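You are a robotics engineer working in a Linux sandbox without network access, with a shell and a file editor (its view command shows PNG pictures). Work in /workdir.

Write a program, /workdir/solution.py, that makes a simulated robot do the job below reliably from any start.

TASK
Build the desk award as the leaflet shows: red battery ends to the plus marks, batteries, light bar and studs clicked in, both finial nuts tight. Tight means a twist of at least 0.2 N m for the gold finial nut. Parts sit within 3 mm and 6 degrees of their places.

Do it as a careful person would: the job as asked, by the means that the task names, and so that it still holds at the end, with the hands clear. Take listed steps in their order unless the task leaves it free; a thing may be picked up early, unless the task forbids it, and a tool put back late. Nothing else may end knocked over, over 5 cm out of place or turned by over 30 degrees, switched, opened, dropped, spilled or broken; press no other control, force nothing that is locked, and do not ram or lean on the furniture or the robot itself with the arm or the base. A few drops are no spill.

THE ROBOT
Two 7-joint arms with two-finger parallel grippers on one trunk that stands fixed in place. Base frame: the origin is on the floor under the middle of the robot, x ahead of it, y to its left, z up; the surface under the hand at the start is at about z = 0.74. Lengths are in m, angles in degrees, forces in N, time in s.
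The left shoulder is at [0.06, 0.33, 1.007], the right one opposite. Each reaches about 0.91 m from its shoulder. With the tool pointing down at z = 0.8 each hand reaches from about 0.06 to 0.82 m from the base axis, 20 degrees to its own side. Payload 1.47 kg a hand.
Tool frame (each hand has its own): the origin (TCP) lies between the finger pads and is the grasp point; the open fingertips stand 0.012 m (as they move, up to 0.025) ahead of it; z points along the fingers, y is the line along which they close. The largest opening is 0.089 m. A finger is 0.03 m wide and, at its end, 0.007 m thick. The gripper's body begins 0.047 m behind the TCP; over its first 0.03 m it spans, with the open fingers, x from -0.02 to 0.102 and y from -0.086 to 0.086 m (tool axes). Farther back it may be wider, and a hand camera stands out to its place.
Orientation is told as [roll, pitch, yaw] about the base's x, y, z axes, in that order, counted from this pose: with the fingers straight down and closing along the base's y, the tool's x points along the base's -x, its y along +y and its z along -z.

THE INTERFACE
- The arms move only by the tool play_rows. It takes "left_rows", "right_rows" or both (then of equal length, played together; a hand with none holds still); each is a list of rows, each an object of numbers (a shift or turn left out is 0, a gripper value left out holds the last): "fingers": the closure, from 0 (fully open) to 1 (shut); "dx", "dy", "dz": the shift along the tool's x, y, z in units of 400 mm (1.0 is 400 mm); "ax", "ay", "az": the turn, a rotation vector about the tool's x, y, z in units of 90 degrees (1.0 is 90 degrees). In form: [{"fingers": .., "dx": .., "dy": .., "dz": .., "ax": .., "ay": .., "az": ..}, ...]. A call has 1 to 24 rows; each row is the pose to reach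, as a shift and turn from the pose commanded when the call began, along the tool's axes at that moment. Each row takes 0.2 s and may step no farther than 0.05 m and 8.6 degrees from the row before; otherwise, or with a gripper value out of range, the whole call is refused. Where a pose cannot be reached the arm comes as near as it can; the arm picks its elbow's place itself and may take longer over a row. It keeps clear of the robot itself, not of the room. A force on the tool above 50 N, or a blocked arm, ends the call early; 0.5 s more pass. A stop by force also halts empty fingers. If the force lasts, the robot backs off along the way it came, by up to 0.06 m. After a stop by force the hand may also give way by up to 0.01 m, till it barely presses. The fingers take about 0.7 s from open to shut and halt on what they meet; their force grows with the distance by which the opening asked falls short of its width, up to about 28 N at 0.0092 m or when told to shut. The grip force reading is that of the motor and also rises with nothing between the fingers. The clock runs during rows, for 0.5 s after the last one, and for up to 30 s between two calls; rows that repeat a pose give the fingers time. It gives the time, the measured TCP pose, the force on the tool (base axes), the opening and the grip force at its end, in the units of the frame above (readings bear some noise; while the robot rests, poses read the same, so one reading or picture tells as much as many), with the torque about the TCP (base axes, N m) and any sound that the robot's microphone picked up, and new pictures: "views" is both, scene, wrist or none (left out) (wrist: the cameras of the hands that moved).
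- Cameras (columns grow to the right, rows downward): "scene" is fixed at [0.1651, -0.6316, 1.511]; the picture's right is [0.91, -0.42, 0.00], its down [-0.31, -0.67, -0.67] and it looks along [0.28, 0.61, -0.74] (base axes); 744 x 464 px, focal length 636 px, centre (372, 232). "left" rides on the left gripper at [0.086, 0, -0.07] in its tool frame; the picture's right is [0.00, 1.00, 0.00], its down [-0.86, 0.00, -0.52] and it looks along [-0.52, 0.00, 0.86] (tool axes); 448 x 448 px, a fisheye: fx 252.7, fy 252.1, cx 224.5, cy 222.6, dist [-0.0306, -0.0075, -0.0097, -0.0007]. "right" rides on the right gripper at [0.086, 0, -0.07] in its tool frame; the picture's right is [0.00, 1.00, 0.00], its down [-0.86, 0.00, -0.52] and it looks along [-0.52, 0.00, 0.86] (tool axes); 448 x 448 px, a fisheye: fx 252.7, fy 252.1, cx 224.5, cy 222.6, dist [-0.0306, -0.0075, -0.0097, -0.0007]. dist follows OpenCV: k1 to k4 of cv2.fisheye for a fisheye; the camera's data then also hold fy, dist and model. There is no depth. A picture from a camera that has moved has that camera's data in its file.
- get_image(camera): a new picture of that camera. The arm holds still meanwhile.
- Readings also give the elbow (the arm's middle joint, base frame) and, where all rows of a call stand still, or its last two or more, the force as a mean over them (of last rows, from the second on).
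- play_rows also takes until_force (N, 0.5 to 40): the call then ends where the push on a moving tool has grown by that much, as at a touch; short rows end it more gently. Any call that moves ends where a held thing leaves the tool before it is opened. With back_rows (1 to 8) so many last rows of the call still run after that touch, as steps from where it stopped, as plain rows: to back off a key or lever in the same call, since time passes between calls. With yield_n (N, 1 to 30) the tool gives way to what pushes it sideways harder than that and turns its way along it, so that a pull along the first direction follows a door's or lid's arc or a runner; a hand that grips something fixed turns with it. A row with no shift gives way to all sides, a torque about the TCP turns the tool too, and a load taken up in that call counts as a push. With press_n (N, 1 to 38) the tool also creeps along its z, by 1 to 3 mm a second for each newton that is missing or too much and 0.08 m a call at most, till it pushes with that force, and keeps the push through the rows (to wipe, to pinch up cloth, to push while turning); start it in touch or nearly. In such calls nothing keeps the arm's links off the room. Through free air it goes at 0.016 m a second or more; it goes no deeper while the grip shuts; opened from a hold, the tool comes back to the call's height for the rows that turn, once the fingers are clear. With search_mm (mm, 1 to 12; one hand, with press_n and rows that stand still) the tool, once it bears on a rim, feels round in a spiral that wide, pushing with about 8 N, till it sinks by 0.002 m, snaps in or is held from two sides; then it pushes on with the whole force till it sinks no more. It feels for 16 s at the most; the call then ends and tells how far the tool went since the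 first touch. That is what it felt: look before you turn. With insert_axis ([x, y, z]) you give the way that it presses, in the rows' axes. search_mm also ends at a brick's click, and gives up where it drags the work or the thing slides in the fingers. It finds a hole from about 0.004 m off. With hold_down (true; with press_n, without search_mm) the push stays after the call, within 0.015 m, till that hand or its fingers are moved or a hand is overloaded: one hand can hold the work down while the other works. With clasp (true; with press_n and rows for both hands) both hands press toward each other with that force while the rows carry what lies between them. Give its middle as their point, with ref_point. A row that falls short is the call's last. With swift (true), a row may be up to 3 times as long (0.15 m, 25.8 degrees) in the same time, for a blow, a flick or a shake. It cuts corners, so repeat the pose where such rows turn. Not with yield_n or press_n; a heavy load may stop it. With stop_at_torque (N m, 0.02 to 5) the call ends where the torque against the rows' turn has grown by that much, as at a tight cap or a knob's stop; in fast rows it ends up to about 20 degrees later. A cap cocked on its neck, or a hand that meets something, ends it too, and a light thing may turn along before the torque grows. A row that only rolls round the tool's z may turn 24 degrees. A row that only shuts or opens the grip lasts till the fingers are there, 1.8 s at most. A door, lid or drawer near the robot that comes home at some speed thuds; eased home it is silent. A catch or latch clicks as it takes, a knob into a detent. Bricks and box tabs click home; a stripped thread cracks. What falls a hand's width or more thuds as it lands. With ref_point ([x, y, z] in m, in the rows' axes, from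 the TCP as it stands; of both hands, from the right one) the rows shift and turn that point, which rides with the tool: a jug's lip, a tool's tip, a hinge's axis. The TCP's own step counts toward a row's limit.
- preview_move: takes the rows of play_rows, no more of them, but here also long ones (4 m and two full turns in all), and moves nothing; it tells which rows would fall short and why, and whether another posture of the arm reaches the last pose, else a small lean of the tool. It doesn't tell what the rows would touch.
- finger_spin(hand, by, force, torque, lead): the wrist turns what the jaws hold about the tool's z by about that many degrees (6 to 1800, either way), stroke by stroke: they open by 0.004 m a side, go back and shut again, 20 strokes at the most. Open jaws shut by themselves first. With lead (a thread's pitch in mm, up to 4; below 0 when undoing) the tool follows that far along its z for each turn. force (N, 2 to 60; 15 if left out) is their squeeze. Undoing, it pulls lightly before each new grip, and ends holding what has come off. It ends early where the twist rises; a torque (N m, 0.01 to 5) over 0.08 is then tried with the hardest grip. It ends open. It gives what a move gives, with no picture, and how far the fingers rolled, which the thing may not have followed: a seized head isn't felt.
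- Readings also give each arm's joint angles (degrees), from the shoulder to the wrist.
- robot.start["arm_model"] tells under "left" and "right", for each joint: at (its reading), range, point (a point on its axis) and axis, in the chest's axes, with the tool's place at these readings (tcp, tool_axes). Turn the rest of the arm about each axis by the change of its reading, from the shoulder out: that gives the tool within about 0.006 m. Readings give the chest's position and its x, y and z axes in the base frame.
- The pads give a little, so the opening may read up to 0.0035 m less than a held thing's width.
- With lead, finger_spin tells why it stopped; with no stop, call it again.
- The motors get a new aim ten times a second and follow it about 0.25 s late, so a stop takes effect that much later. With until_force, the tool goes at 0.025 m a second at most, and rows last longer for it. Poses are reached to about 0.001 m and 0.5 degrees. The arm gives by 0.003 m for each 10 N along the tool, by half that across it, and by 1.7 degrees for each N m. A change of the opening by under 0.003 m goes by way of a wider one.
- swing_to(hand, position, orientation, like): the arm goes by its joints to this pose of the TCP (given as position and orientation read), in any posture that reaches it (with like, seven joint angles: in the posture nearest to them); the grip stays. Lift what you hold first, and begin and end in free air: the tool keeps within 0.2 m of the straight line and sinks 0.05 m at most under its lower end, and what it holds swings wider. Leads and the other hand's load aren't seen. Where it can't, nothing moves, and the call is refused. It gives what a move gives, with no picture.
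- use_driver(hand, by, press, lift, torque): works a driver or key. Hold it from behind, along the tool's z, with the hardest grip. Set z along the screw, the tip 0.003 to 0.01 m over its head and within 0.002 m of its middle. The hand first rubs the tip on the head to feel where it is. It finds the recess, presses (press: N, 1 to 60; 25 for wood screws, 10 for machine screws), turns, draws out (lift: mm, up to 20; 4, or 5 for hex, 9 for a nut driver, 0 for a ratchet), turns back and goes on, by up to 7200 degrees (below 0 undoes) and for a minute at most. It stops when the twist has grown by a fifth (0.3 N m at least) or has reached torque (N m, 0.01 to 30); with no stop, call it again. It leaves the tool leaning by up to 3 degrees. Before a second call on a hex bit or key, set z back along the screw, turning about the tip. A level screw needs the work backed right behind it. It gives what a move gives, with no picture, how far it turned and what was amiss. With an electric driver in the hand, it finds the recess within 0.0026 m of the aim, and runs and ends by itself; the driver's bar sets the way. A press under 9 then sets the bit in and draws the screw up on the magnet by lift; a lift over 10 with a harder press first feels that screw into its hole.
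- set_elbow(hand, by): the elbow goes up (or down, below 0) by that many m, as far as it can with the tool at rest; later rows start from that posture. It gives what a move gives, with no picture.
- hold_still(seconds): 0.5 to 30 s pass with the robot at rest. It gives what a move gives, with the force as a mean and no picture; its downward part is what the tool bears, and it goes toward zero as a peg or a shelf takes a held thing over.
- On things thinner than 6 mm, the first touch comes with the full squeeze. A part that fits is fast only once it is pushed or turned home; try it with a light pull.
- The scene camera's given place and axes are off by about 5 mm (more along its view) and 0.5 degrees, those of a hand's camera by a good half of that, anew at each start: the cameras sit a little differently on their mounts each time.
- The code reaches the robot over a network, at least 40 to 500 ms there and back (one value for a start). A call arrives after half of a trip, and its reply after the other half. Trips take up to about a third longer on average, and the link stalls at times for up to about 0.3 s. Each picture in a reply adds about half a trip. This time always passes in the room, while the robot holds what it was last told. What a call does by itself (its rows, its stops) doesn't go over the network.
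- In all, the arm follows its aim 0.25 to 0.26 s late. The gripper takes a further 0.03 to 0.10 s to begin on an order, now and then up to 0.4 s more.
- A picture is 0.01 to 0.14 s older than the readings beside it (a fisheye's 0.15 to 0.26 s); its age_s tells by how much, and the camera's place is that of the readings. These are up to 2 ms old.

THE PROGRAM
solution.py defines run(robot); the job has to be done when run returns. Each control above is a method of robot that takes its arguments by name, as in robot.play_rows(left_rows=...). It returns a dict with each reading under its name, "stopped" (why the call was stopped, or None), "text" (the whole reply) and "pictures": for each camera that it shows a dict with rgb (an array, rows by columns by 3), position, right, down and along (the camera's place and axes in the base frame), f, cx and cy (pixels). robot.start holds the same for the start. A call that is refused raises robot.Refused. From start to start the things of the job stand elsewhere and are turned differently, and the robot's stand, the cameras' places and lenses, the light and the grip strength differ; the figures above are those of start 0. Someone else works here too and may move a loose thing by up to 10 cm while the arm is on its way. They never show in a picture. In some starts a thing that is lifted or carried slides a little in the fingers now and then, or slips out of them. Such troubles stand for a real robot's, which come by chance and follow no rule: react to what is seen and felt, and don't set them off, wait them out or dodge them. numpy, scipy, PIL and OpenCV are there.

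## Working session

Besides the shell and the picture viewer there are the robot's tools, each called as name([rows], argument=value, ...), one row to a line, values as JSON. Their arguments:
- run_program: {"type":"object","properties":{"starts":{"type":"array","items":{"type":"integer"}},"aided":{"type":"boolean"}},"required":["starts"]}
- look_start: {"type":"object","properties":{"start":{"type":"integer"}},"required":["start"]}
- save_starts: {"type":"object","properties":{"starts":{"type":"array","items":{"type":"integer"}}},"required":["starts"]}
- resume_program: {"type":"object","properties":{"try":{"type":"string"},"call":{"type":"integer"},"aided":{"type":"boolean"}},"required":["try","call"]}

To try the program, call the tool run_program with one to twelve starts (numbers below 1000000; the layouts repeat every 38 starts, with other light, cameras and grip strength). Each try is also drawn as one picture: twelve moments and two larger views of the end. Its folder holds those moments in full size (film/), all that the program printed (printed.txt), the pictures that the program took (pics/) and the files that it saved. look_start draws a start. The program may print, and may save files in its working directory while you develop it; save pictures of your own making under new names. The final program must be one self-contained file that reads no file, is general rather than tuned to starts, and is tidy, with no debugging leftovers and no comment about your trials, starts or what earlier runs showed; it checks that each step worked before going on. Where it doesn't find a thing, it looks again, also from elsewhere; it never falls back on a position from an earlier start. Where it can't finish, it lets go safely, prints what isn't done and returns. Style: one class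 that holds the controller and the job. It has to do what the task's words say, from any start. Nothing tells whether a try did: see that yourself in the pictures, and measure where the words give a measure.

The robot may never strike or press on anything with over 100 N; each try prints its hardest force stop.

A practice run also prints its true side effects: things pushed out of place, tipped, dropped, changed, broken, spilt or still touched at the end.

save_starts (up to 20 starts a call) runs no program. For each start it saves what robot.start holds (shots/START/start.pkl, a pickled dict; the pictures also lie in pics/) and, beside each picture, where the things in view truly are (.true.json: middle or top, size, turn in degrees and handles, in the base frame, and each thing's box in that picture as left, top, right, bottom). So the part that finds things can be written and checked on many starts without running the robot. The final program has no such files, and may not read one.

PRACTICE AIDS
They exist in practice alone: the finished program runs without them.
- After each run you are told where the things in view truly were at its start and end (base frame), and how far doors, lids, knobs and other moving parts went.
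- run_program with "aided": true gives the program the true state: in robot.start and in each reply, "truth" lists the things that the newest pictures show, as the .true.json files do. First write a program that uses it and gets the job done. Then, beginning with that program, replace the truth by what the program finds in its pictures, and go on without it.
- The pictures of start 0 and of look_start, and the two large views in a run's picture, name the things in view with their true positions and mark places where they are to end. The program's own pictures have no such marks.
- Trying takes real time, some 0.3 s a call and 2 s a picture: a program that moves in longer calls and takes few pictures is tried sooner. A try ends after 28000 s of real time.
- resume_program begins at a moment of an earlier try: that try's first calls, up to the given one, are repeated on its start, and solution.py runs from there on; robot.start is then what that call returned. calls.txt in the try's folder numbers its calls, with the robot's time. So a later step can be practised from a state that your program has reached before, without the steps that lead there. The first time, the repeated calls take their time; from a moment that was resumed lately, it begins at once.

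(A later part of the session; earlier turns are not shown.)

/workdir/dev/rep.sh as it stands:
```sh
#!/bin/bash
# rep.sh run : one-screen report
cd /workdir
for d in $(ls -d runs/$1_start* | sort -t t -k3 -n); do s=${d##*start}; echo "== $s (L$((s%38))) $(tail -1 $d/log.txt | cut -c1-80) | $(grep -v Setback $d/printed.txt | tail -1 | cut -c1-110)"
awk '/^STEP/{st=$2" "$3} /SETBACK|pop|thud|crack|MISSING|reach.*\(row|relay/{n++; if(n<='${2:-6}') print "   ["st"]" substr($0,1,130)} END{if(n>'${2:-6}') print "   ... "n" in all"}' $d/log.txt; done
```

run_program(starts=[299,300,301,302,271,294,275,266,269,272,273,274], aided=true)

```text
start 299: the program ran to its end; ended at 1514 s after 602 calls; force stops 0; side effects: none; picture: runs/024_start299/film.png
truly, at the start (base frame, m): maple battery cover middle [0.42, 0.318, 0.76], turned 117.0 degrees; grooved maple pillar middle [0.655, -0.16, 0.809], turned -90.0 degrees; grooved maple pillar middle [0.655, -0.23, 0.809], turned 90.0 degrees; blue play panel middle [0.649, 0.28, 0.784], turned -90.0 degrees; walnut middle rail middle [0.538, 0.34, 0.755], turned -85.0 degrees; gold name panel middle [0.58, 0.28, 0.759], turned -90.0 degrees; walnut top beam middle [0.453, 0.03, 0.756], turned -90.0 degrees; gold star crest middle [0.6, -0.3, 0.78], turned -90.0 degrees; green battery cell middle [0.456, -0.163, 0.756], turned 1.0 degrees; green battery cell middle [0.505, -0.388, 0.747], turned -45.0 degrees; green battery cell middle [0.404, -0.313, 0.756], turned -130.0 degrees; blue star stud middle [0.358, -0.169, 0.751], turned -74.0 degrees; blue star stud middle [0.512, -0.332, 0.754], turned -165.0 degrees; blue star stud middle [0.441, -0.216, 0.754], turned -4.0 degrees; gold finial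 nut middle [0.651, -0.279, 0.763], turned 9.0 degrees; gold finial nut middle [0.534, -0.169, 0.763], turned -45.0 degrees
truly, at the end (base frame, m): maple battery cover middle [0.549, 0.029, 0.785], turned 90.0 degrees; grooved maple pillar middle [0.606, 0.105, 0.834], turned -90.0 degrees; grooved maple pillar middle [0.607, -0.045, 0.834], turned 89.0 degrees; blue play panel middle [0.606, 0.03, 0.824], turned -89.0 degrees; walnut middle rail middle [0.607, 0.031, 0.866], turned 90.0 degrees; gold name panel middle [0.607, 0.03, 0.882], turned -90.0 degrees; walnut top beam middle [0.606, 0.03, 0.901], turned -90.0 degrees; gold star crest middle [0.431, 0.098, 0.754], turned -30.0 degrees; blue star stud middle [0.549, -0.021, 0.797], turned 130.0 degrees; blue star stud middle [0.549, 0.029, 0.797], turned -162.0 degrees; blue star stud middle [0.549, 0.079, 0.797], turned -81.0 degrees; gold finial nut middle [0.651, -0.279, 0.763], turned 9.0 degrees; gold finial nut middle [0.534, -0.169, 0.763], turned -45.0 degrees; white light bar middle [0.606, 0.03, 0.781], turned 90.0 degrees
Stopped: the crest has slipped out. Not done: crest, nut, nut.

start 300: the program ran to its end; ended at 1161 s after 560 calls; force stops 0; side effects: none; picture: runs/024_start300/film.png
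truly, at the start (base frame, m): maple battery cover middle [0.27, 0.33, 0.76], turned -90.0 degrees; grooved maple pillar middle [0.505, -0.11, 0.809], turned -90.0 degrees; grooved maple pillar middle [0.505, -0.18, 0.809], turned 90.0 degrees; blue play panel middle [0.499, 0.33, 0.784], turned -90.0 degrees; walnut middle rail middle [0.367, 0.416, 0.755], turned 110.0 degrees; gold name panel middle [0.585, 0.189, 0.759], turned 17.0 degrees; walnut top beam middle [0.303, 0.08, 0.756], turned -90.0 degrees; gold star crest middle [0.45, -0.25, 0.78], turned -90.0 degrees; green battery cell middle [0.407, -0.347, 0.747], turned -10.0 degrees; green battery cell middle [0.542, -0.333, 0.747], turned 170.0 degrees; green battery cell middle [0.359, -0.328, 0.747], turned 152.0 degrees; blue star stud middle [0.203, -0.176, 0.745], turned 146.0 degrees; blue star stud middle [0.247, -0.032, 0.754], turned -16.0 degrees; blue star stud middle [0.27, -0.116, 0.754], turned -111.0 degrees; gold finial nut middle [0.28, -0.254, 0.763], turned -89.0 degrees; gold finial nut middle [0.404, -0.157, 0.763], turned 138.0 degrees
truly, at the end (base frame, m): maple battery cover middle [0.399, 0.079, 0.785], turned -90.0 degrees; grooved maple pillar middle [0.456, 0.154, 0.834], turned -90.0 degrees; grooved maple pillar middle [0.457, 0.005, 0.834], turned 91.0 degrees; blue play panel middle [0.581, 0.308, 0.753], turned -94.0 degrees; walnut middle rail middle [0.367, 0.416, 0.755], turned 110.0 degrees; gold name panel middle [0.585, 0.189, 0.759], turned 17.0 degrees; walnut top beam middle [0.303, 0.08, 0.756], turned -90.0 degrees; gold star crest middle [0.45, -0.25, 0.78], turned -90.0 degrees; blue star stud middle [0.399, 0.129, 0.797], turned -162.0 degrees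; blue star stud middle [0.399, 0.079, 0.797], turned -18.0 degrees; blue star stud middle [0.399, 0.029, 0.797], turned 126.0 degrees; gold finial nut middle [0.28, -0.254, 0.763], turned -89.0 degrees; gold finial nut middle [0.404, -0.157, 0.763], turned 138.0 degrees; white light bar middle [0.456, 0.08, 0.781], turned -90.0 degrees
Stopped: the blue panel cannot be passed on. Not done: blue panel, rail, name panel, beam, crest, nut, nut.

start 301: the program ran to its end; ended at 1215 s after 467 calls; force stops 0; side effects: none; picture: runs/024_start301/film.png
truly, at the start (base frame, m): maple battery cover middle [0.27, 0.33, 0.76], turned -90.0 degrees; grooved maple pillar middle [0.505, -0.11, 0.809], turned -90.0 degrees; grooved maple pillar middle [0.505, -0.18, 0.809], turned 90.0 degrees; blue play panel middle [0.499, 0.33, 0.784], turned -90.0 degrees; walnut middle rail middle [0.573, 0.259, 0.755], turned 97.0 degrees; gold name panel middle [0.4, 0.393, 0.759], turned 94.0 degrees; walnut top beam middle [0.277, 0.02, 0.756], turned -130.0 degrees; gold star crest middle [0.45, -0.25, 0.78], turned -90.0 degrees; green battery cell middle [0.212, 0.188, 0.755], turned 170.0 degrees; green battery cell middle [0.486, -0.358, 0.747], turned -102.0 degrees; green battery cell middle [0.391, -0.245, 0.756], turned -91.0 degrees; blue star stud middle [0.491, -0.258, 0.754], turned 72.0 degrees; blue star stud middle [0.198, -0.098, 0.745], turned -112.0 degrees; blue star stud middle [0.337, -0.366, 0.745], turned 176.0 degrees; gold finial nut middle [0.229, -0.222, 0.763], turned 101.0 degrees; gold finial nut middle [0.289, -0.217, 0.763], turned -15.0 degrees
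truly, at the end (base frame, m): maple battery cover middle [0.4, 0.08, 0.785], turned -90.0 degrees; grooved maple pillar middle [0.457, 0.155, 0.834], turned -90.0 degrees; grooved maple pillar middle [0.456, 0.005, 0.834], turned 89.0 degrees; blue play panel middle [0.456, 0.08, 0.824], turned -90.0 degrees; walnut middle rail middle [0.456, 0.08, 0.866], turned -90.0 degrees; walnut top beam middle [0.456, 0.081, 0.901], turned -90.0 degrees; gold star crest middle [0.457, 0.081, 0.929], turned -90.0 degrees; blue star stud middle [0.4, 0.13, 0.797], turned 125.0 degrees; blue star stud middle [0.399, 0.03, 0.797], turned -90.0 degrees; blue star stud middle [0.4, 0.08, 0.797], turned -162.0 degrees; gold finial nut middle [0.456, 0.005, 0.922], turned 92.0 degrees; gold finial nut middle [0.457, 0.155, 0.922], turned 0.0 degrees; white light bar middle [0.456, 0.08, 0.781], turned 90.0 degrees
The award is built.

start 302: the program ran to its end; ended at 1301 s after 471 calls; force stops 0; side effects: none; picture: runs/024_start302/film.png
truly, at the start (base frame, m): maple battery cover middle [0.327, 0.327, 0.76], turned 87.0 degrees; grooved maple pillar middle [0.605, -0.11, 0.809], turned -90.0 degrees; grooved maple pillar middle [0.605, -0.18, 0.809], turned 90.0 degrees; blue play panel middle [0.599, 0.33, 0.784], turned -90.0 degrees; walnut middle rail middle [0.685, 0.254, 0.755], turned 17.0 degrees; gold name panel middle [0.446, 0.398, 0.759], turned -21.0 degrees; walnut top beam middle [0.42, 0.131, 0.756], turned -88.0 degrees; gold star crest middle [0.55, -0.25, 0.78], turned -90.0 degrees; green battery cell middle [0.485, -0.075, 0.756], turned -41.0 degrees; green battery cell middle [0.548, -0.389, 0.747], turned -93.0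 degrees; green battery cell middle [0.357, 0.156, 0.756], turned 66.0 degrees; blue star stud middle [0.35, -0.042, 0.754], turned 108.0 degrees; blue star stud middle [0.428, -0.296, 0.751], turned -70.0 degrees; blue star stud middle [0.507, -0.25, 0.754], turned 88.0 degrees; gold finial nut middle [0.321, 0.031, 0.763], turned -8.0 degrees; gold finial nut middle [0.413, -0.348, 0.754], turned 136.0 degrees
truly, at the end (base frame, m): maple battery cover middle [0.498, 0.081, 0.785], turned -90.0 degrees; grooved maple pillar middle [0.555, 0.155, 0.834], turned -90.0 degrees; grooved maple pillar middle [0.556, 0.005, 0.834], turned 90.0 degrees; blue play panel middle [0.555, 0.08, 0.824], turned -90.0 degrees; walnut top beam middle [0.556, 0.08, 0.901], turned -90.0 degrees; gold star crest middle [0.556, 0.08, 0.929], turned -90.0 degrees; blue star stud middle [0.498, 0.081, 0.797], turned 125.0 degrees; blue star stud middle [0.498, 0.031, 0.797], turned -17.0 degrees; blue star stud middle [0.498, 0.131, 0.797], turned 126.0 degrees; gold finial nut middle [0.555, 0.155, 0.922], turned 6.0 degrees; gold finial nut middle [0.555, 0.005, 0.922], turned 151.0 degrees; white light bar middle [0.555, 0.08, 0.781], turned 90.0 degrees
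The award is built.

start 271: the program ran to its end; ended at 1614 s after 563 calls; force stops 0; side effects: none; picture: runs/024_start271/film.png
truly, at the start (base frame, m): maple battery cover middle [0.37, 0.38, 0.76], turned -90.0 degrees; grooved maple pillar middle [0.605, -0.06, 0.809], turned -90.0 degrees; grooved maple pillar middle [0.605, -0.13, 0.809], turned 90.0 degrees; blue play panel middle [0.599, 0.38, 0.784], turned -90.0 degrees; walnut middle rail middle [0.634, 0.375, 0.755], turned 81.0 degrees; gold name panel middle [0.504, 0.445, 0.759], turned -1.0 degrees; walnut top beam middle [0.403, 0.13, 0.756], turned -90.0 degrees; gold star crest middle [0.55, -0.2, 0.78], turned -90.0 degrees; green battery cell middle [0.543, -0.302, 0.747], turned -143.0 degrees; green battery cell middle [0.499, -0.041, 0.756], turned -105.0 degrees; green battery cell middle [0.414, -0.303, 0.747], turned 13.0 degrees; blue star stud middle [0.508, -0.212, 0.754], turned 136.0 degrees; blue star stud middle [0.435, -0.013, 0.754], turned 162.0 degrees; blue star stud middle [0.442, -0.104, 0.754], turned 26.0 degrees; gold finial nut middle [0.301, -0.115, 0.754], turned 160.0 degrees; gold finial nut middle [0.613, -0.222, 0.763], turned 29.0 degrees
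truly, at the end (base frame, m): maple battery cover middle [0.498, 0.131, 0.785], turned 90.0 degrees; grooved maple pillar middle [0.556, 0.205, 0.834], turned -90.0 degrees; grooved maple pillar middle [0.556, 0.055, 0.834], turned 90.0 degrees; blue play panel middle [0.555, 0.13, 0.824], turned -90.0 degrees; walnut middle rail middle [0.556, 0.13, 0.866], turned -90.0 degrees; walnut top beam middle [0.555, 0.13, 0.901], turned -90.0 degrees; gold star crest middle [0.555, 0.131, 0.929], turned -90.0 degrees; gold finial nut middle [0.556, 0.055, 0.922], turned -153.0 degrees; gold finial nut middle [0.556, 0.205, 0.922], turned 117.0 degrees; white light bar middle [0.556, 0.13, 0.781], turned -90.0 degrees
The award is built.

start 294: the program ran to its end; ended at 1528 s after 513 calls; force stops 0; side effects: none; picture: runs/024_start294/film.png
truly, at the start (base frame, m): maple battery cover middle [0.314, 0.422, 0.757], turned 106.0 degrees; grooved maple pillar middle [0.555, -0.11, 0.809], turned -90.0 degrees; grooved maple pillar middle [0.555, -0.18, 0.809], turned 90.0 degrees; blue play panel middle [0.549, 0.33, 0.784], turned -90.0 degrees; walnut middle rail middle [0.435, 0.385, 0.755], turned 89.0 degrees; gold name panel middle [0.635, 0.238, 0.759], turned 93.0 degrees; walnut top beam middle [0.353, 0.08, 0.756], turned -90.0 degrees; gold star crest middle [0.5, -0.25, 0.78], turned -90.0 degrees; green battery cell middle [0.47, -0.382, 0.747], turned 63.0 degrees; green battery cell middle [0.563, 0.03, 0.756], turned -99.0 degrees; green battery cell middle [0.418, -0.201, 0.756], turned 60.0 degrees; blue star stud middle [0.255, -0.157, 0.752], turned 90.0 degrees; blue star stud middle [0.311, -0.283, 0.754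], turned -143.0 degrees; blue star stud middle [0.497, -0.121, 0.754], turned 76.0 degrees; gold finial nut middle [0.538, -0.305, 0.758], turned -59.0 degrees; gold finial nut middle [0.299, -0.02, 0.763], turned 67.0 degrees
truly, at the end (base frame, m): maple battery cover middle [0.45, 0.08, 0.785], turned -90.0 degrees; grooved maple pillar middle [0.507, 0.155, 0.834], turned -90.0 degrees; grooved maple pillar middle [0.506, 0.005, 0.834], turned 90.0 degrees; blue play panel middle [0.506, 0.079, 0.824], turned -90.0 degrees; walnut middle rail middle [0.506, 0.08, 0.866], turned -90.0 degrees; walnut top beam middle [0.507, 0.08, 0.901], turned -90.0 degrees; gold star crest middle [0.507, 0.08, 0.929], turned -90.0 degrees; blue star stud middle [0.45, 0.03, 0.797], turned -19.0 degrees; blue star stud middle [0.45, 0.08, 0.797], turned -162.0 degrees; blue star stud middle [0.45, 0.13, 0.797], turned 125.0 degrees; gold finial nut middle [0.506, 0.005, 0.922], turned 24.0 degrees; gold finial nut middle [0.506, 0.155, 0.922], turned 76.0 degrees; white light bar middle [0.506, 0.08, 0.781], turned 90.0 degrees
The award is built.

start 275: the program ran to its end; ended at 1368 s after 443 calls; force stops 0; side effects: none; picture: runs/024_start275/film.png
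truly, at the start (base frame, m): maple battery cover middle [0.42, 0.28, 0.76], turned -90.0 degrees; grooved maple pillar middle [0.655, -0.16, 0.809], turned -90.0 degrees; grooved maple pillar middle [0.655, -0.23, 0.809], turned 90.0 degrees; blue play panel middle [0.649, 0.28, 0.784], turned -90.0 degrees; walnut middle rail middle [0.509, 0.309, 0.755], turned -113.0 degrees; gold name panel middle [0.739, 0.27, 0.759], turned 74.0 degrees; walnut top beam middle [0.453, 0.03, 0.756], turned -90.0 degrees; gold star crest middle [0.6, -0.3, 0.78], turned -90.0 degrees; green battery cell middle [0.517, -0.373, 0.747], turned -79.0 degrees; green battery cell middle [0.569, -0.23, 0.756], turned -38.0 degrees; green battery cell middle [0.419, -0.209, 0.756], turned -2.0 degrees; blue star stud middle [0.527, -0.17, 0.754], turned -88.0 degrees; blue star stud middle [0.669, -0.08, 0.754], turned -67.0 degrees; blue star stud middle [0.647, -0.346, 0.751], turned 88.0 degrees; gold finial nut middle [0.366, -0.167, 0.763], turned 49.0 degrees; gold finial nut middle [0.512, -0.259, 0.763], turned -39.0 degrees
truly, at the end (base frame, m): maple battery cover middle [0.549, 0.029, 0.785], turned -90.0 degrees; grooved maple pillar middle [0.606, 0.105, 0.834], turned -92.0 degrees; grooved maple pillar middle [0.606, -0.046, 0.834], turned 90.0 degrees; blue play panel middle [0.605, 0.029, 0.824], turned -89.0 degrees; walnut top beam middle [0.607, 0.029, 0.901], turned -90.0 degrees; gold star crest middle [0.607, 0.028, 0.929], turned -90.0 degrees; blue star stud middle [0.549, 0.079, 0.797], turned -18.0 degrees; blue star stud middle [0.549, -0.021, 0.797], turned -162.0 degrees; blue star stud middle [0.549, 0.029, 0.797], turned -163.0 degrees; gold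 finial nut middle [0.606, 0.105, 0.922], turned 22.0 degrees; gold finial nut middle [0.606, -0.045, 0.922], turned -25.0 degrees; white light bar middle [0.606, 0.03, 0.781], turned -90.0 degrees
The award is built.

start 266: the program ran to its end; ended at 1406 s after 552 calls; force stops 0; side effects: none; picture: runs/024_start266/film.png
truly, at the start (base frame, m): maple battery cover middle [0.293, 0.403, 0.76], turned 89.0 degrees; grooved maple pillar middle [0.555, -0.06, 0.809], turned -90.0 degrees; grooved maple pillar middle [0.555, -0.13, 0.809], turned 90.0 degrees; blue play panel middle [0.549, 0.38, 0.784], turned -90.0 degrees; walnut middle rail middle [0.399, 0.365, 0.755], turned -134.0 degrees; gold name panel middle [0.48, 0.38, 0.759], turned -90.0 degrees; walnut top beam middle [0.353, 0.13, 0.756], turned -90.0 degrees; gold star crest middle [0.5, -0.2, 0.78], turned -90.0 degrees; green battery cell middle [0.255, -0.166, 0.747], turned -84.0 degrees; green battery cell middle [0.423, -0.056, 0.756], turned 24.0 degrees; green battery cell middle [0.426, -0.287, 0.747], turned 161.0 degrees; blue star stud middle [0.301, -0.226, 0.754], turned -127.0 degrees; blue star stud middle [0.534, -0.019, 0.754], turned -111.0 degrees; blue star stud middle [0.522, -0.298, 0.745], turned 18.0 degrees; gold finial nut middle [0.321, -0.289, 0.754], turned -167.0 degrees; gold finial nut middle [0.48, -0.048, 0.763], turned -118.0 degrees
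truly, at the end (base frame, m): maple battery cover middle [0.45, 0.129, 0.785], turned -90.0 degrees; grooved maple pillar middle [0.507, 0.205, 0.834], turned -90.0 degrees; grooved maple pillar middle [0.507, 0.054, 0.834], turned 90.0 degrees; blue play panel middle [0.506, 0.13, 0.824], turned -90.0 degrees; walnut middle rail middle [0.507, 0.129, 0.866], turned 90.0 degrees; walnut top beam middle [0.506, 0.129, 0.901], turned -90.0 degrees; gold star crest middle [0.506, 0.128, 0.929], turned -90.0 degrees; blue star stud middle [0.45, 0.129, 0.797], turned -163.0 degrees; blue star stud middle [0.45, 0.079, 0.797], turned 126.0 degrees; blue star stud middle [0.45, 0.179, 0.797], turned 54.0 degrees; gold finial nut middle [0.507, 0.054, 0.922], turned -155.0 degrees; gold finial nut middle [0.507, 0.204, 0.922], turned -105.0 degrees; white light bar middle [0.507, 0.129, 0.781], turned 90.0 degrees
The award is built.

start 269: the program ran to its end; ended at 1536 s after 554 calls; force stops 0; side effects: none; picture: runs/024_start269/film.png
truly, at the start (base frame, m): maple battery cover middle [0.27, 0.38, 0.76], turned -90.0 degrees; grooved maple pillar middle [0.505, -0.06, 0.809], turned -90.0 degrees; grooved maple pillar middle [0.505, -0.13, 0.809], turned 90.0 degrees; blue play panel middle [0.499, 0.38, 0.784], turned -90.0 degrees; walnut middle rail middle [0.424, 0.273, 0.755], turned -4.0 degrees; gold name panel middle [0.559, 0.3, 0.759], turned 82.0 degrees; walnut top beam middle [0.303, 0.13, 0.756], turned -90.0 degrees; gold star crest middle [0.45, -0.2, 0.78], turned -90.0 degrees; green battery cell middle [0.303, -0.006, 0.756], turned 40.0 degrees; green battery cell middle [0.285, -0.222, 0.756], turned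 1.0 degrees; green battery cell middle [0.201, -0.2, 0.747], turned -87.0 degrees; blue star stud middle [0.224, -0.139, 0.754], turned 95.0 degrees; blue star stud middle [0.208, -0.046, 0.751], turned 148.0 degrees; blue star stud middle [0.27, -0.289, 0.745], turned 111.0 degrees; gold finial nut middle [0.447, -0.024, 0.763], turned 5.0 degrees; gold finial nut middle [0.301, -0.127, 0.763], turned 68.0 degrees
truly, at the end (base frame, m): maple battery cover middle [0.399, 0.13, 0.785], turned 90.0 degrees; grooved maple pillar middle [0.457, 0.205, 0.834], turned -88.0 degrees; grooved maple pillar middle [0.456, 0.054, 0.834], turned 88.0 degrees; blue play panel middle [0.456, 0.13, 0.824], turned -90.0 degrees; walnut middle rail middle [0.457, 0.129, 0.866], turned -90.0 degrees; gold name panel middle [0.457, 0.129, 0.882], turned -90.0 degrees; walnut top beam middle [0.457, 0.129, 0.901], turned -90.0 degrees; gold star crest middle [0.457, 0.128, 0.929], turned -91.0 degrees; blue star stud middle [0.399, 0.13, 0.797], turned 132.0 degrees; blue star stud middle [0.399, 0.08, 0.797], turned -88.0 degrees; blue star stud middle [0.399, 0.18, 0.797], turned -90.0 degrees; gold finial nut middle [0.456, 0.055, 0.922], turned -25.0 degrees; gold finial nut middle [0.457, 0.205, 0.922], turned 95.0 degrees; white light bar middle [0.456, 0.13, 0.781], turned 90.0 degrees
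The award is built.

start 272: the program ran to its end; ended at 1307 s after 490 calls; force stops 0; side effects: none; picture: runs/024_start272/film.png
truly, at the start (base frame, m): maple battery cover middle [0.479, 0.255, 0.76], turned -94.0 degrees; grooved maple pillar middle [0.605, -0.21, 0.809], turned -90.0 degrees; grooved maple pillar middle [0.605, -0.28, 0.809], turned 90.0 degrees; blue play panel middle [0.599, 0.23, 0.784], turned -90.0 degrees; walnut middle rail middle [0.646, 0.215, 0.755], turned 78.0 degrees; gold name panel middle [0.294, 0.109, 0.75], turned -90.0 degrees; walnut top beam middle [0.403, -0.02, 0.756], turned -90.0 degrees; gold star crest middle [0.55, -0.35, 0.78], turned -90.0 degrees; green battery cell middle [0.43, -0.217, 0.756], turned -15.0 degrees; green battery cell middle [0.589, -0.382, 0.756], turned 55.0 degrees; green battery cell middle [0.313, -0.349, 0.756], turned -179.0 degrees; blue star stud middle [0.322, -0.304, 0.754], turned 149.0 degrees; blue star stud middle [0.427, -0.263, 0.754], turned -164.0 degrees; blue star stud middle [0.302, -0.243, 0.745], turned -61.0 degrees; gold finial nut middle [0.531, -0.442, 0.754], turned -79.0 degrees; gold finial nut middle [0.409, -0.149, 0.763], turned 70.0 degrees
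truly, at the end (base frame, m): maple battery cover middle [0.499, -0.019, 0.785], turned -90.0 degrees; grooved maple pillar middle [0.557, 0.055, 0.834], turned -90.0 degrees; grooved maple pillar middle [0.556, -0.095, 0.834], turned 89.0 degrees; blue play panel middle [0.556, -0.02, 0.824], turned -90.0 degrees; walnut middle rail middle [0.556, -0.021, 0.866], turned -90.0 degrees; gold name panel middle [0.556, -0.02, 0.882], turned -90.0 degrees; walnut top beam middle [0.557, -0.021, 0.901], turned -90.0 degrees; gold star crest middle [0.557, -0.02, 0.929], turned 90.0 degrees; blue star stud middle [0.499, -0.019, 0.797], turned 126.0 degrees; blue star stud middle [0.499, 0.031, 0.797], turned -19.0 degrees; blue star stud middle [0.499, -0.069, 0.797], turned -19.0 degrees; gold finial nut middle [0.557, 0.055, 0.922], turned -49.0 degrees; gold finial nut middle [0.556, -0.095, 0.922], turned 42.0 degrees; white light bar middle [0.556, -0.02, 0.781], turned -90.0 degrees
The award is built.

start 273: the program ran to its end; ended at 2105 s after 788 calls; force stops 0; side effects: none; picture: runs/024_start273/film.png
truly, at the start (base frame, m): maple battery cover middle [0.37, 0.23, 0.76], turned -90.0 degrees; grooved maple pillar middle [0.605, -0.21, 0.809], turned -90.0 degrees; grooved maple pillar middle [0.605, -0.28, 0.809], turned 90.0 degrees; blue play panel middle [0.599, 0.23, 0.784], turned -90.0 degrees; walnut middle rail middle [0.465, 0.23, 0.755], turned -90.0 degrees; gold name panel middle [0.693, 0.261, 0.759], turned -106.0 degrees; walnut top beam middle [0.403, -0.02, 0.756], turned -90.0 degrees; gold star crest middle [0.55, -0.35, 0.78], turned -90.0 degrees; green battery cell middle [0.355, -0.215,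 0.756], turned -90.0 degrees; green battery cell middle [0.448, -0.455, 0.747], turned 139.0 degrees; green battery cell middle [0.458, -0.281, 0.756], turned -65.0 degrees; blue star stud middle [0.309, -0.396, 0.75], turned -64.0 degrees; blue star stud middle [0.542, -0.197, 0.754], turned 171.0 degrees; blue star stud middle [0.303, -0.323, 0.75], turned 117.0 degrees; gold finial nut middle [0.419, -0.388, 0.763], turned -54.0 degrees; gold finial nut middle [0.426, -0.158, 0.763], turned 68.0 degrees
truly, at the end (base frame, m): maple battery cover middle [0.499, -0.021, 0.785], turned -90.0 degrees; grooved maple pillar middle [0.555, 0.055, 0.834], turned -90.0 degrees; grooved maple pillar middle [0.556, -0.095, 0.834], turned 88.0 degrees; blue play panel middle [0.555, -0.019, 0.824], turned -90.0 degrees; walnut middle rail middle [0.556, -0.021, 0.866], turned -90.0 degrees; gold name panel middle [0.556, -0.021, 0.882], turned 90.0 degrees; walnut top beam middle [0.556, -0.019, 0.901], turned -90.0 degrees; gold star crest middle [0.556, -0.02, 0.929], turned 91.0 degrees; blue star stud middle [0.499, -0.021, 0.797], turned -90.0 degrees; blue star stud middle [0.499, 0.029, 0.797], turned -162.0 degrees; blue star stud middle [0.499, -0.071, 0.797], turned -166.0 degrees; gold finial nut middle [0.556, 0.055, 0.922], turned -33.0 degrees; gold finial nut middle [0.556, -0.095, 0.922], turned 50.0 degrees; white light bar middle [0.556, -0.02, 0.781], turned -90.0 degrees
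The award is built.

start 274: the program ran to its end; ended at 1432 s after 523 calls; force stops 0; side effects: none; picture: runs/024_start274/film.png
truly, at the start (base frame, m): maple battery cover middle [0.282, 0.119, 0.76], turned 83.0 degrees; grooved maple pillar middle [0.555, -0.16, 0.809], turned -90.0 degrees; grooved maple pillar middle [0.555, -0.23, 0.809], turned 90.0 degrees; blue play panel middle [0.549, 0.28, 0.784], turned -90.0 degrees; walnut middle rail middle [0.611, 0.283, 0.755], turned 75.0 degrees; gold name panel middle [0.626, 0.173, 0.759], turned -12.0 degrees; walnut top beam middle [0.353, 0.03, 0.756], turned -90.0 degrees; gold star crest middle [0.5, -0.3, 0.78], turned -90.0 degrees; green battery cell middle [0.471, -0.413, 0.747], turned -84.0 degrees; green battery cell middle [0.389, -0.382, 0.747], turned -8.0 degrees; green battery cell middle [0.45, -0.318, 0.756], turned 18.0 degrees; blue star stud middle [0.291, -0.162, 0.754], turned -65.0 degrees; blue star stud middle [0.406, -0.244, 0.754], turned 30.0 degrees; blue star stud middle [0.541, -0.305, 0.754], turned 32.0 degrees; gold finial nut middle [0.517, -0.39, 0.754], turned 23.0 degrees; gold finial nut middle [0.353, -0.162, 0.763], turned 17.0 degrees
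truly, at the end (base frame, m): maple battery cover middle [0.45, 0.03, 0.785], turned 90.0 degrees; grooved maple pillar middle [0.507, 0.105, 0.834], turned -91.0 degrees; grooved maple pillar middle [0.506, -0.045, 0.834], turned 91.0 degrees; blue play panel middle [0.506, 0.03, 0.824], turned -90.0 degrees; walnut middle rail middle [0.506, 0.03, 0.866], turned -90.0 degrees; gold name panel middle [0.506, 0.03, 0.882], turned -90.0 degrees; walnut top beam middle [0.506, 0.029, 0.901], turned -90.0 degrees; gold star crest middle [0.506, 0.029, 0.929], turned -91.0 degrees; blue star stud middle [0.45, -0.02, 0.797], turned -19.0 degrees; blue star stud middle [0.45, 0.03, 0.797], turned 62.0 degrees; blue star stud middle [0.45, 0.08, 0.797], turned -18.0 degrees; gold finial nut middle [0.506, 0.105, 0.922], turned 55.0 degrees; gold finial nut middle [0.506, -0.045, 0.922], turned -19.0 degrees; white light bar middle [0.506, 0.03, 0.781], turned 90.0 degrees
The award is built.
```

```bash
cd /workdir; dev/rep.sh 024 5
```

```text
== 266 (L0) END 17 t1406 c552 v150 cpu92 | The award is built.
   [battery 57]  plan left relay 2.8 [423.0,-57.0,756.0] > [292.0,28.0,756.0] lean [0.0,0.0] head [24.0,-90.0] grip [21.0,0.0,21.0] [32, 23]
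   [battery -57]  plan right relay 4.8 [255.0,-167.0,747.0] > [362.0,-168.0,756.0] lean [3.0,15.0] head [6.0,30.0] grip [0.0,-6.0,21.0] [68, 59]
   [stud -50]  plan right relay 0.1 [556.0,-61.0,809.0] > [362.0,-154.0,809.0] lean [0.0,0.0] head [0.0,30.0] grip [0.0,0.0,51.0] [44, 35]
== 269 (L3) END 17 t1536 c554 v145 cpu84 | The award is built.
   [battery -57]  plan right relay 2.1 [202.0,-200.0,747.0] > [362.0,-196.0,756.0] lean [15.0,15.0] head [3.0,30.0] grip [0.0,-6.0,21.0] [68, 59]
== 271 (L5) END 17 t1613 c563 v151 cpu79 | The award is built.
   [nut 75]  plan right relay 0.1 [613.0,-223.0,763.0] > [390.0,28.0,763.0] lean [0.0,0.0] head [-8.0,60.0] grip [0.0,0.0,14.0] [44, 36]
   [nut -75]  plan right relay 2.1 [301.0,-116.0,755.0] > [390.0,28.0,763.0] lean [15.0,15.0] head [2.0,60.0] grip [5.0,0.0,16.0] [44, 36]
== 272 (L6) END 17 t1307 c490 v141 cpu80 | The award is built.
   [battery -57]  plan right relay 7.6 [431.0,-217.0,756.0] > [404.0,-350.0,756.0] lean [15.0,15.0] head [75.0,-30.0] grip [0.0,8.0,21.0] [57, 59]
== 273 (L7) END 17 t2104 c788 v204 cpu122 | The award is built.
   [battery -57]  plan right relay 3.1 [354.0,-215.0,756.0] > [390.0,-308.0,756.0] lean [0.0,0.0] head [0.0,-0.0] grip [0.0,0.0,19.0] [68, 59]
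   [cover 0]  SETBACK stopped in row 10 (left hand): the held thing left the tool; the commanded pose is now the measured one t414 c174 v48
   [cover 0]  SETBACK the cover is not between the fingers t473 c197 v57
   [cover 0]  SETBACK the cover does not go in t631 c234 v62
   [cover 0]  SETBACK the cover is not between the fingers t686 c258 v69
   ... 11 in all
== 274 (L8) END 17 t1431 c523 v152 cpu82 | The award is built.
   [battery 57]  SETBACK the battery is not between the fingers t194 c65 v26
   [blue panel]  SETBACK stopped in row 7 (left hand): the held thing left the tool; the commanded pose is now the measured one t686 c296 v96
   [nut -75]  plan right relay 3.5 [353.0,-162.0,763.0] > [348.0,0.0,763.0] lean [15.0,15.0] head [91.0,60.0] grip [1.0,0.0,18.0] [44, 36]
== 275 (L9) END 17 t1368 c443 v142 cpu77 | The award is built.
   [stud 50]  MISSING ['stud']
== 294 (L28) END 17 t1528 c513 v149 cpu81 | The award is built.
   [stud -50]  plan right relay 10.6 [256.0,-157.0,753.0] > [348.0,-322.0,751.0] lean [17.0,41.0] head [6.0,5.0] grip [0.0,19.0,17.0] [31, 33]
== 299 (L33) END 14 t1513 c602 v200 cpu102 | Stopped: the crest has slipped out. Not done: crest, nut, nut.
   [battery -57]  plan right relay 4.5 [456.0,-161.0,756.0] > [446.0,-294.0,756.0] lean [18.0,0.0] head [91.0,-0.0] grip [0.0,0.0,21.0] [68, 59]
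   [cover 0]   >> 134 stopped in row 13 (left hand): the held thing left the tool thud
   [cover 0]  SETBACK stopped in row 13 (left hand): the held thing left the tool; the commanded pose is now the measured one t386 c134 v44
   [light bar]  MISSING ['light bar']
   [crest 0]  SETBACK stopped in row 12 (right hand): the held thing left the tool; the commanded pose is now the measured one t1062 c415 v137
   ... 19 in all
== 300 (L34) END 10 t1160 c560 v164 cpu95 | Stopped: the blue panel cannot be passed on. Not done: blue panel, rail, name panel, beam, crest, nut, nut.
   [battery 0]  MISSING ['battery']
   [battery 57]  plan right relay 0.2 [407.0,-347.0,747.0] > [306.0,-56.0,756.0] lean [0.0,0.0] head [-11.0,0.0] grip [0.0,0.0,21.0] [32, 23]
   [battery -57]  plan right relay 2.9 [595.0,-303.0,747.0] > [432.0,-98.0,756.0] lean [3.0,15.0] head [-99.0,30.0] grip [0.0,6.0,21.0] [68, 59]
   [battery -57]  SETBACK the fingers meet something on their way to the battery t311 c130 v41
   [battery -57]  plan right relay 3.6 [594.0,-303.0,747.0] > [348.0,-210.0,756.0] lean [3.0,15.0] head [-99.0,30.0] grip [0.0,6.0,21.0] [68, 59]
   ... 22 in all
== 301 (L35) END 17 t1214 c467 v137 cpu77 | The award is built.
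== 302 (L36) END 17 t1301 c471 v141 cpu74 | The award is built.
```

```bash
cd /workdir && awk '/^STEP crest/{f=1} f' runs/024_start299/log.txt | cut -c1-210 | head -90
```

```text
STEP crest 0 t1030 c401 v134 cpu83
  re crest d[-0.8,1.7,0.0] y88 t0 s0.95 f0.69 err[-0.7,1.8,0.5] ty-90,0 v136
  plan right fit 0.8 [599.0,-298.0,781.0] > [606.0,31.0,929.0] lean [8.0,8.0] head [89.0,90.0] grip [2.0,0.0,25.0] [28, 19]
  held w9.7 [0.1,0.0,0.1] t1056 c412 v137
   >> 415 stopped in row 12 (right hand): the held thing left the tool
  SETBACK stopped in row 12 (right hand): the held thing left the tool; the commanded pose is now the measured one t1062 c415 v137
  base [0.52,3.14] t1088 c424 v140
  over [604.0,30.0,978.0] ['crest'] t1088 c424 v140
  MISSING ['crest']
  found crest [600.0,-248.0,754.0] y-145 t89 s0.92 f0.85
  re crest d[-0.0,0.0,0.1] y-145 t89 s0.87 f0.75 err[0.3,0.1,0.0] ty-146,90 v150
  plan right relay 32.4 [600.0,-248.0,754.0] > [432.0,0.0,757.0] lean [53.0,45.0] head [-56.0,0.0] grip [0.0,-23.0,-21.0] [25, 27]
  held w20.1 [0.5,0.0,-0.3] t1160 c449 v151
  SETBACK the crest has slipped out t1164 c450 v152
   >> 451 stopped in row 1 (right hand): the held thing left the tool
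  over [448.0,0.0,807.0] ['crest'] t1169 c453 v152
  MISSING ['crest']
  found crest [430.0,4.0,754.0] y-90 t90 s0.76 f0.83
  re crest d[0.1,-0.2,-0.0] y-90 t89 s0.71 f0.73 err[0.9,1.4,-0.0] ty-90,90 v162
  plan left relay 6.1 [430.0,3.0,754.0] > [432.0,98.0,754.0] lean [0.0,0.0] head [-91.0,-30.0] grip [-0.0,17.0,0.0] [80, 71]
  held w62.6 [-1.1,0.0,0.4] t1247 c482 v163
  gauge [-0.5,1.8,-0.8] err[-1.7,-0.0,-0.1] ty-30,90 v163
  sink [0.2,-1.0,-1.6] F [-0.0,-0.0,1.0] c486
  re crest d[3.0,-0.6,1.6] y-29 t89 s0.91 f0.71 err[1.2,0.4,0.0] ty-30,90 v166
  plan left relay 6.0 [435.0,96.0,754.0] > [432.0,98.0,754.0] lean [0.0,0.0] head [-30.0,-30.0] grip [0.0,-17.0,0.0] [80, 71]
  held w63.1 [-0.3,0.0,0.6] t1278 c494 v167
  gauge [-0.1,0.0,0.1] err[0.5,-0.1,0.3] ty-31,90 v167
  sink [0.7,0.8,0.2] F [2.0,1.0,-1.0] c498
  re crest d[0.3,0.7,-0.2] y148 t90 s0.60 f0.69 err[0.0,0.5,-0.0] ty-30,90 v170
  plan left relay 6.0 [433.0,99.0,754.0] > [432.0,98.0,754.0] lean [0.0,0.0] head [-31.0,-30.0] grip [-0.0,17.0,0.0] [80, 71]
  held w62.8 [-0.0,0.0,0.1] t1304 c507 v171
  gauge [-0.1,-0.0,0.0] err[-0.7,-0.4,0.0] ty-30,91 v171
  sink [-0.6,-1.1,0.0] F [-0.0,0.0,-0.0] c511
  re crest d[0.7,0.7,-0.0] y-29 t90 s0.60 f0.67 err[0.1,0.5,-0.0] ty-29,90 v174
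  plan left relay 6.0 [432.0,98.0,754.0] > [432.0,98.0,754.0] lean [0.0,0.0] head [-30.0,-30.0] grip [-0.0,17.0,0.0] [80, 71]
  held w63.2 [-0.2,0.0,0.6] t1328 c519 v175
  gauge [-0.2,-0.1,0.0] err[0.4,-0.3,0.3] ty-29,90 v175
  sink [0.7,-0.7,-0.3] F [0.0,1.0,0.0] c523
  re crest d[0.7,0.5,0.3] y-29 t90 s0.63 f0.66 err[0.4,0.8,-0.0] ty-29,90 v178
  plan left relay 6.0 [433.0,98.0,754.0] > [432.0,98.0,754.0] lean [0.0,0.0] head [-30.0,-30.0] grip [-0.0,17.0,0.0] [80, 71]
  held w62.8 [0.0,0.0,0.0] t1352 c531 v179
  gauge [-1.3,1.0,-0.4] err[0.5,0.1,0.7] ty-29,91 v179
  sink [0.1,-0.1,-1.1] F [0.0,0.0,-0.0] c535
  re crest d[2.0,0.1,1.1] y-29 t89 s0.91 f0.74 err[1.1,1.0,-0.0] ty-30,90 v182
  plan left relay 6.0 [434.0,98.0,754.0] > [432.0,98.0,754.0] lean [0.0,0.0] head [-30.0,-30.0] grip [-0.0,17.0,0.0] [80, 71]
  held w63.2 [0.2,0.0,0.2] t1386 c545 v183
  gauge [-0.0,0.1,0.1] err[0.6,0.1,-0.1] ty-30,89 v183
  sink [0.6,-0.2,0.1] F [-0.0,1.0,-0.0] c549
  re crest d[0.0,0.8,-0.1] y-30 t90 s0.57 f0.69 err[0.6,0.6,-0.0] ty-30,90 v186
  plan left relay 6.0 [433.0,99.0,754.0] > [432.0,98.0,754.0] lean [0.0,0.0] head [-31.0,-30.0] grip [-0.0,17.0,0.0] [80, 71]
  held w63.4 [-0.4,0.0,-0.0] t1412 c558 v187
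  gauge [-1.1,0.6,-0.4] err[-0.0,-0.0,0.2] ty-29,90 v187
  sink [1.0,-0.3,-0.8] F [0.0,1.0,0.0] c562
  re crest d[1.9,0.1,0.9] y-29 t89 s0.91 f0.73 err[0.9,0.7,0.0] ty-30,90 v190
  plan left relay 6.0 [435.0,98.0,754.0] > [432.0,98.0,754.0] lean [0.0,0.0] head [-29.0,-30.0] grip [-0.0,17.0,0.0] [80, 71]
  held w63.2 [-0.5,0.0,-0.2] t1442 c570 v191
  gauge [-0.2,-0.1,0.2] err[0.5,-0.4,-0.5] ty-31,90 v191
  sink [-0.2,-0.2,0.7] F [0.0,0.0,0.0] c574
  re crest d[0.3,0.7,-0.7] y-31 t90 s0.59 f0.70 err[0.1,0.5,-0.0] ty-31,90 v194
  plan left relay 6.0 [432.0,99.0,754.0] > [432.0,98.0,754.0] lean [0.0,0.0] head [-31.0,-30.0] grip [-0.0,17.0,0.0] [80, 71]
  held w62.9 [0.2,0.0,-0.7] t1467 c582 v195
  gauge [-1.2,0.5,-0.6] err[-0.6,-0.0,0.5] ty-30,90 v195
  sink [-0.4,-0.2,-0.8] F [-0.0,-0.0,1.0] c586
  re crest d[2.4,0.0,0.8] y-29 t89 s0.90 f0.75 err[1.1,0.8,-0.0] ty-30,90 v198
  plan left relay 6.0 [434.0,98.0,754.0] > [432.0,98.0,754.0] lean [0.0,0.0] head [-29.0,-30.0] grip [-0.0,17.0,0.0] [80, 71]
  held w63.1 [-0.4,0.0,-0.6] t1497 c595 v199
  gauge [-0.0,0.1,0.2] err[0.5,0.0,-0.5] ty-31,90 v199
  sink [-0.5,0.3,0.3] F [-0.0,0.0,-0.0] c599
END 14 t1513 c602 v200 cpu102
```

```bash
cd /workdir && awk '/^STEP blue/{f=1} f' runs/024_start300/log.txt | cut -c1-210 | head -70
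```

```text
STEP blue panel 0 t754 c358 v107 cpu76
  re blue panel d[0.3,0.1,-0.0] y-89 t0 s0.79 f0.67 err[0.6,0.8,0.0] ty-90,0 v109
  plan left fit 0.9 [500.0,331.0,784.0] > [456.0,81.0,823.0] lean [8.0,8.0] head [-90.0,-90.0] grip [-2.0,0.0,38.0] [26, 17]
  reach short [0.2,0.6,0.9] F [0.0,-0.0,-0.0] c370
  held w7.5 [0.0,0.0,0.6] t779 c371 v110
   >> 372 stopped in row 7 (left hand): the held thing left the tool
  SETBACK stopped in row 7 (left hand): the held thing left the tool; the commanded pose is now the measured one t781 c372 v110
  over [496.0,205.0,969.0] ['blue panel'] t786 c375 v110
  found blue panel [530.0,316.0,760.0] y-89 t101 s0.92 f0.80
  re blue panel d[0.0,-0.9,1.3] y-89 t102 s0.93 f0.77 err[0.2,-0.2,0.4] ty-89,103 v115
  plan left offer 12.5 [530.0,315.0,761.0] > [420.0,0.0,1000.0] lean [4.0,45.0] head [91.0,-0.0] grip [52.0,-15.0,0.0] [88, 79]
  SETBACK the fingers have not closed on the blue panel t813 c388 v116
  re blue panel d[43.3,-0.6,-8.2] y-93 t89 s0.93 f0.83 err[0.6,-0.7,0.0] ty-94,90 v118
  re blue panel d[0.0,-0.4,0.1] y-93 t89 s0.89 f0.82 err[0.6,-1.1,0.1] ty-94,90 v120
  plan left offer 5.8 [574.0,314.0,753.0] > [420.0,0.0,1000.0] lean [0.0,45.0] head [86.0,-0.0] grip [-45.0,-15.0,0.0] [88, 79]
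  held w70.0 [0.7,0.0,-0.2] t838 c401 v121
  SETBACK the blue panel cannot be passed on t838 c401 v121
  gauge [-0.1,-0.3,0.0] err[-0.2,-0.2,-0.7] ty-94,90 v121
  sink [-1.6,-0.0,0.5] F [-0.0,1.0,0.0] c406
  re blue panel d[0.5,-0.3,-0.5] y-93 t89 s0.89 f0.78 err[0.5,-0.4,0.1] ty-94,90 v124
  plan left offer 8.0 [573.0,314.0,753.0] > [420.0,0.0,1000.0] lean [0.0,45.0] head [86.0,-0.0] grip [-45.0,-15.0,0.0] [82, 79]
  held w70.1 [-0.1,0.0,0.2] t863 c415 v125
  SETBACK the blue panel cannot be passed on t863 c415 v125
  gauge [0.1,0.1,0.1] err[-0.6,-0.4,-1.2] ty-94,90 v125
  sink [0.6,-0.9,0.5] F [0.0,1.0,-0.0] c420
  re blue panel d[0.6,-0.2,-0.4] y-93 t89 s0.92 f0.78 err[0.7,-0.5,0.1] ty-94,90 v128
  plan left offer 9.2 [574.0,312.0,753.0] > [420.0,0.0,1000.0] lean [0.0,45.0] head [86.0,-0.0] grip [45.0,-15.0,0.0] [82, 79]
  held w70.1 [-0.0,0.0,-0.5] t888 c429 v129
  SETBACK the blue panel cannot be passed on t888 c429 v129
  gauge [0.0,0.3,0.1] err[-0.3,0.0,-0.7] ty-94,90 v129
  sink [1.3,-0.1,0.3] F [0.0,1.0,-1.0] c434
  re blue panel d[0.7,0.1,-0.4] y-93 t89 s0.90 f0.82 err[0.7,-0.5,0.1] ty-93,90 v132
  plan left offer 11.8 [576.0,312.0,753.0] > [420.0,0.0,1000.0] lean [0.0,45.0] head [87.0,-0.0] grip [-45.0,-15.0,0.0] [88, 79]
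  held w70.1 [-0.4,0.0,0.4] t914 c444 v133
  SETBACK the blue panel cannot be passed on t914 c444 v133
  gauge [-0.0,-0.2,-0.1] err[-0.0,0.1,-0.2] ty-94,90 v133
  sink [1.4,-0.2,0.5] F [0.0,0.0,1.0] c449
  re blue panel d[0.5,0.1,-0.5] y-93 t89 s0.91 f0.82 err[0.6,-0.6,0.1] ty-94,90 v136
  plan left offer 12.9 [578.0,312.0,753.0] > [420.0,0.0,1000.0] lean [0.0,45.0] head [86.0,-0.0] grip [45.0,-15.0,0.0] [82, 79]
  held w69.9 [0.3,0.0,0.1] t939 c458 v137
  SETBACK the blue panel cannot be passed on t939 c458 v137
   >> 460 stopped in row 6 (left hand): the held thing left the tool
  SETBACK stopped in row 6 (left hand): the held thing left the tool; the commanded pose is now the measured one t943 c460 v137
  over [573.0,267.0,838.0] ['blue panel'] t949 c463 v137
  found blue panel [578.0,310.0,755.0] y-93 t89 s0.89 f0.74
  re blue panel d[0.3,0.7,-1.6] y-93 t90 s0.80 f0.79 err[1.1,0.1,0.1] ty-94,90 v142
  plan left offer 16.8 [578.0,311.0,753.0] > [420.0,0.0,1000.0] lean [0.0,45.0] head [-94.0,-180.0] grip [45.0,-15.0,0.0] [88, 79]
  held w70.1 [0.1,0.0,0.2] t991 c486 v143
  gauge [-0.3,0.0,0.4] err[-0.2,-0.5,-0.3] ty-180,135 v143
   >> 491  right hand out of reach, approached as far as the =row 17 (row 17: the arm would meet the other arm; short by 0.025 m and 2.0 degrees)
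  SETBACK the right arm falls short t1011 c494 v144
  gauge [0.3,3.2,3.1] err[-0.5,0.3,-4.4] ty-94,90 v144
  sink [0.3,-0.2,0.6] F [0.0,0.0,-0.0] c501
  base [0.69,1.4] t1041 c506 v148
  re blue panel d[0.2,0.1,-0.6] y-93 t90 s0.62 f0.64 err[0.6,-0.1,0.1] ty-94,90 v150
  plan left offer 17.5 [579.0,311.0,753.0] > [420.0,0.0,1000.0] lean [0.0,45.0] head [-94.0,-180.0] grip [-45.0,-15.0,0.0] [88, 79]
  held w70.1 [-0.2,0.0,0.5] t1059 c514 v151
  gauge [-0.2,-0.0,-0.1] err[-0.6,0.0,-0.5] ty-180,135 v151
   >> 517  right hand out of reach, approached as far as the =row 11 (row 11: the arm would meet the other arm; short by 0.026 m and 2.0 degrees)
   >> 519  right hand out of reach, approached as far as the =row 1 (row 1: the arm would meet the other arm; short by 0.012 m and 0.0 degrees)
  SETBACK the right arm falls short t1074 c520 v152
  gauge [0.1,0.2,0.1] err[-0.4,-0.2,-0.2] ty-94,90 v152
  sink [-0.5,-1.9,0.6] F [-0.0,0.0,1.0] c527
  base [0.67,1.19] t1104 c532 v156
  re blue panel d[0.5,-1.0,-0.6] y-93 t89 s0.90 f0.78 err[0.6,-1.0,0.1] ty-94,90 v158
  plan left offer 21.8 [579.0,308.0,753.0] > [420.0,0.0,1000.0] lean [0.0,45.0] head [86.0,-0.0] grip [-45.0,-15.0,0.0] [88, 79]
  held w70.1 [-0.1,0.0,-0.5] t1119 c539 v159
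  SETBACK the blue panel cannot be passed on t1119 c539 v159
  gauge [-0.0,-0.1,-0.0] err[-0.5,0.4,-0.8] ty-94,90 v159
  sink [0.6,0.2,0.3] F [0.0,1.0,2.0] c544
```

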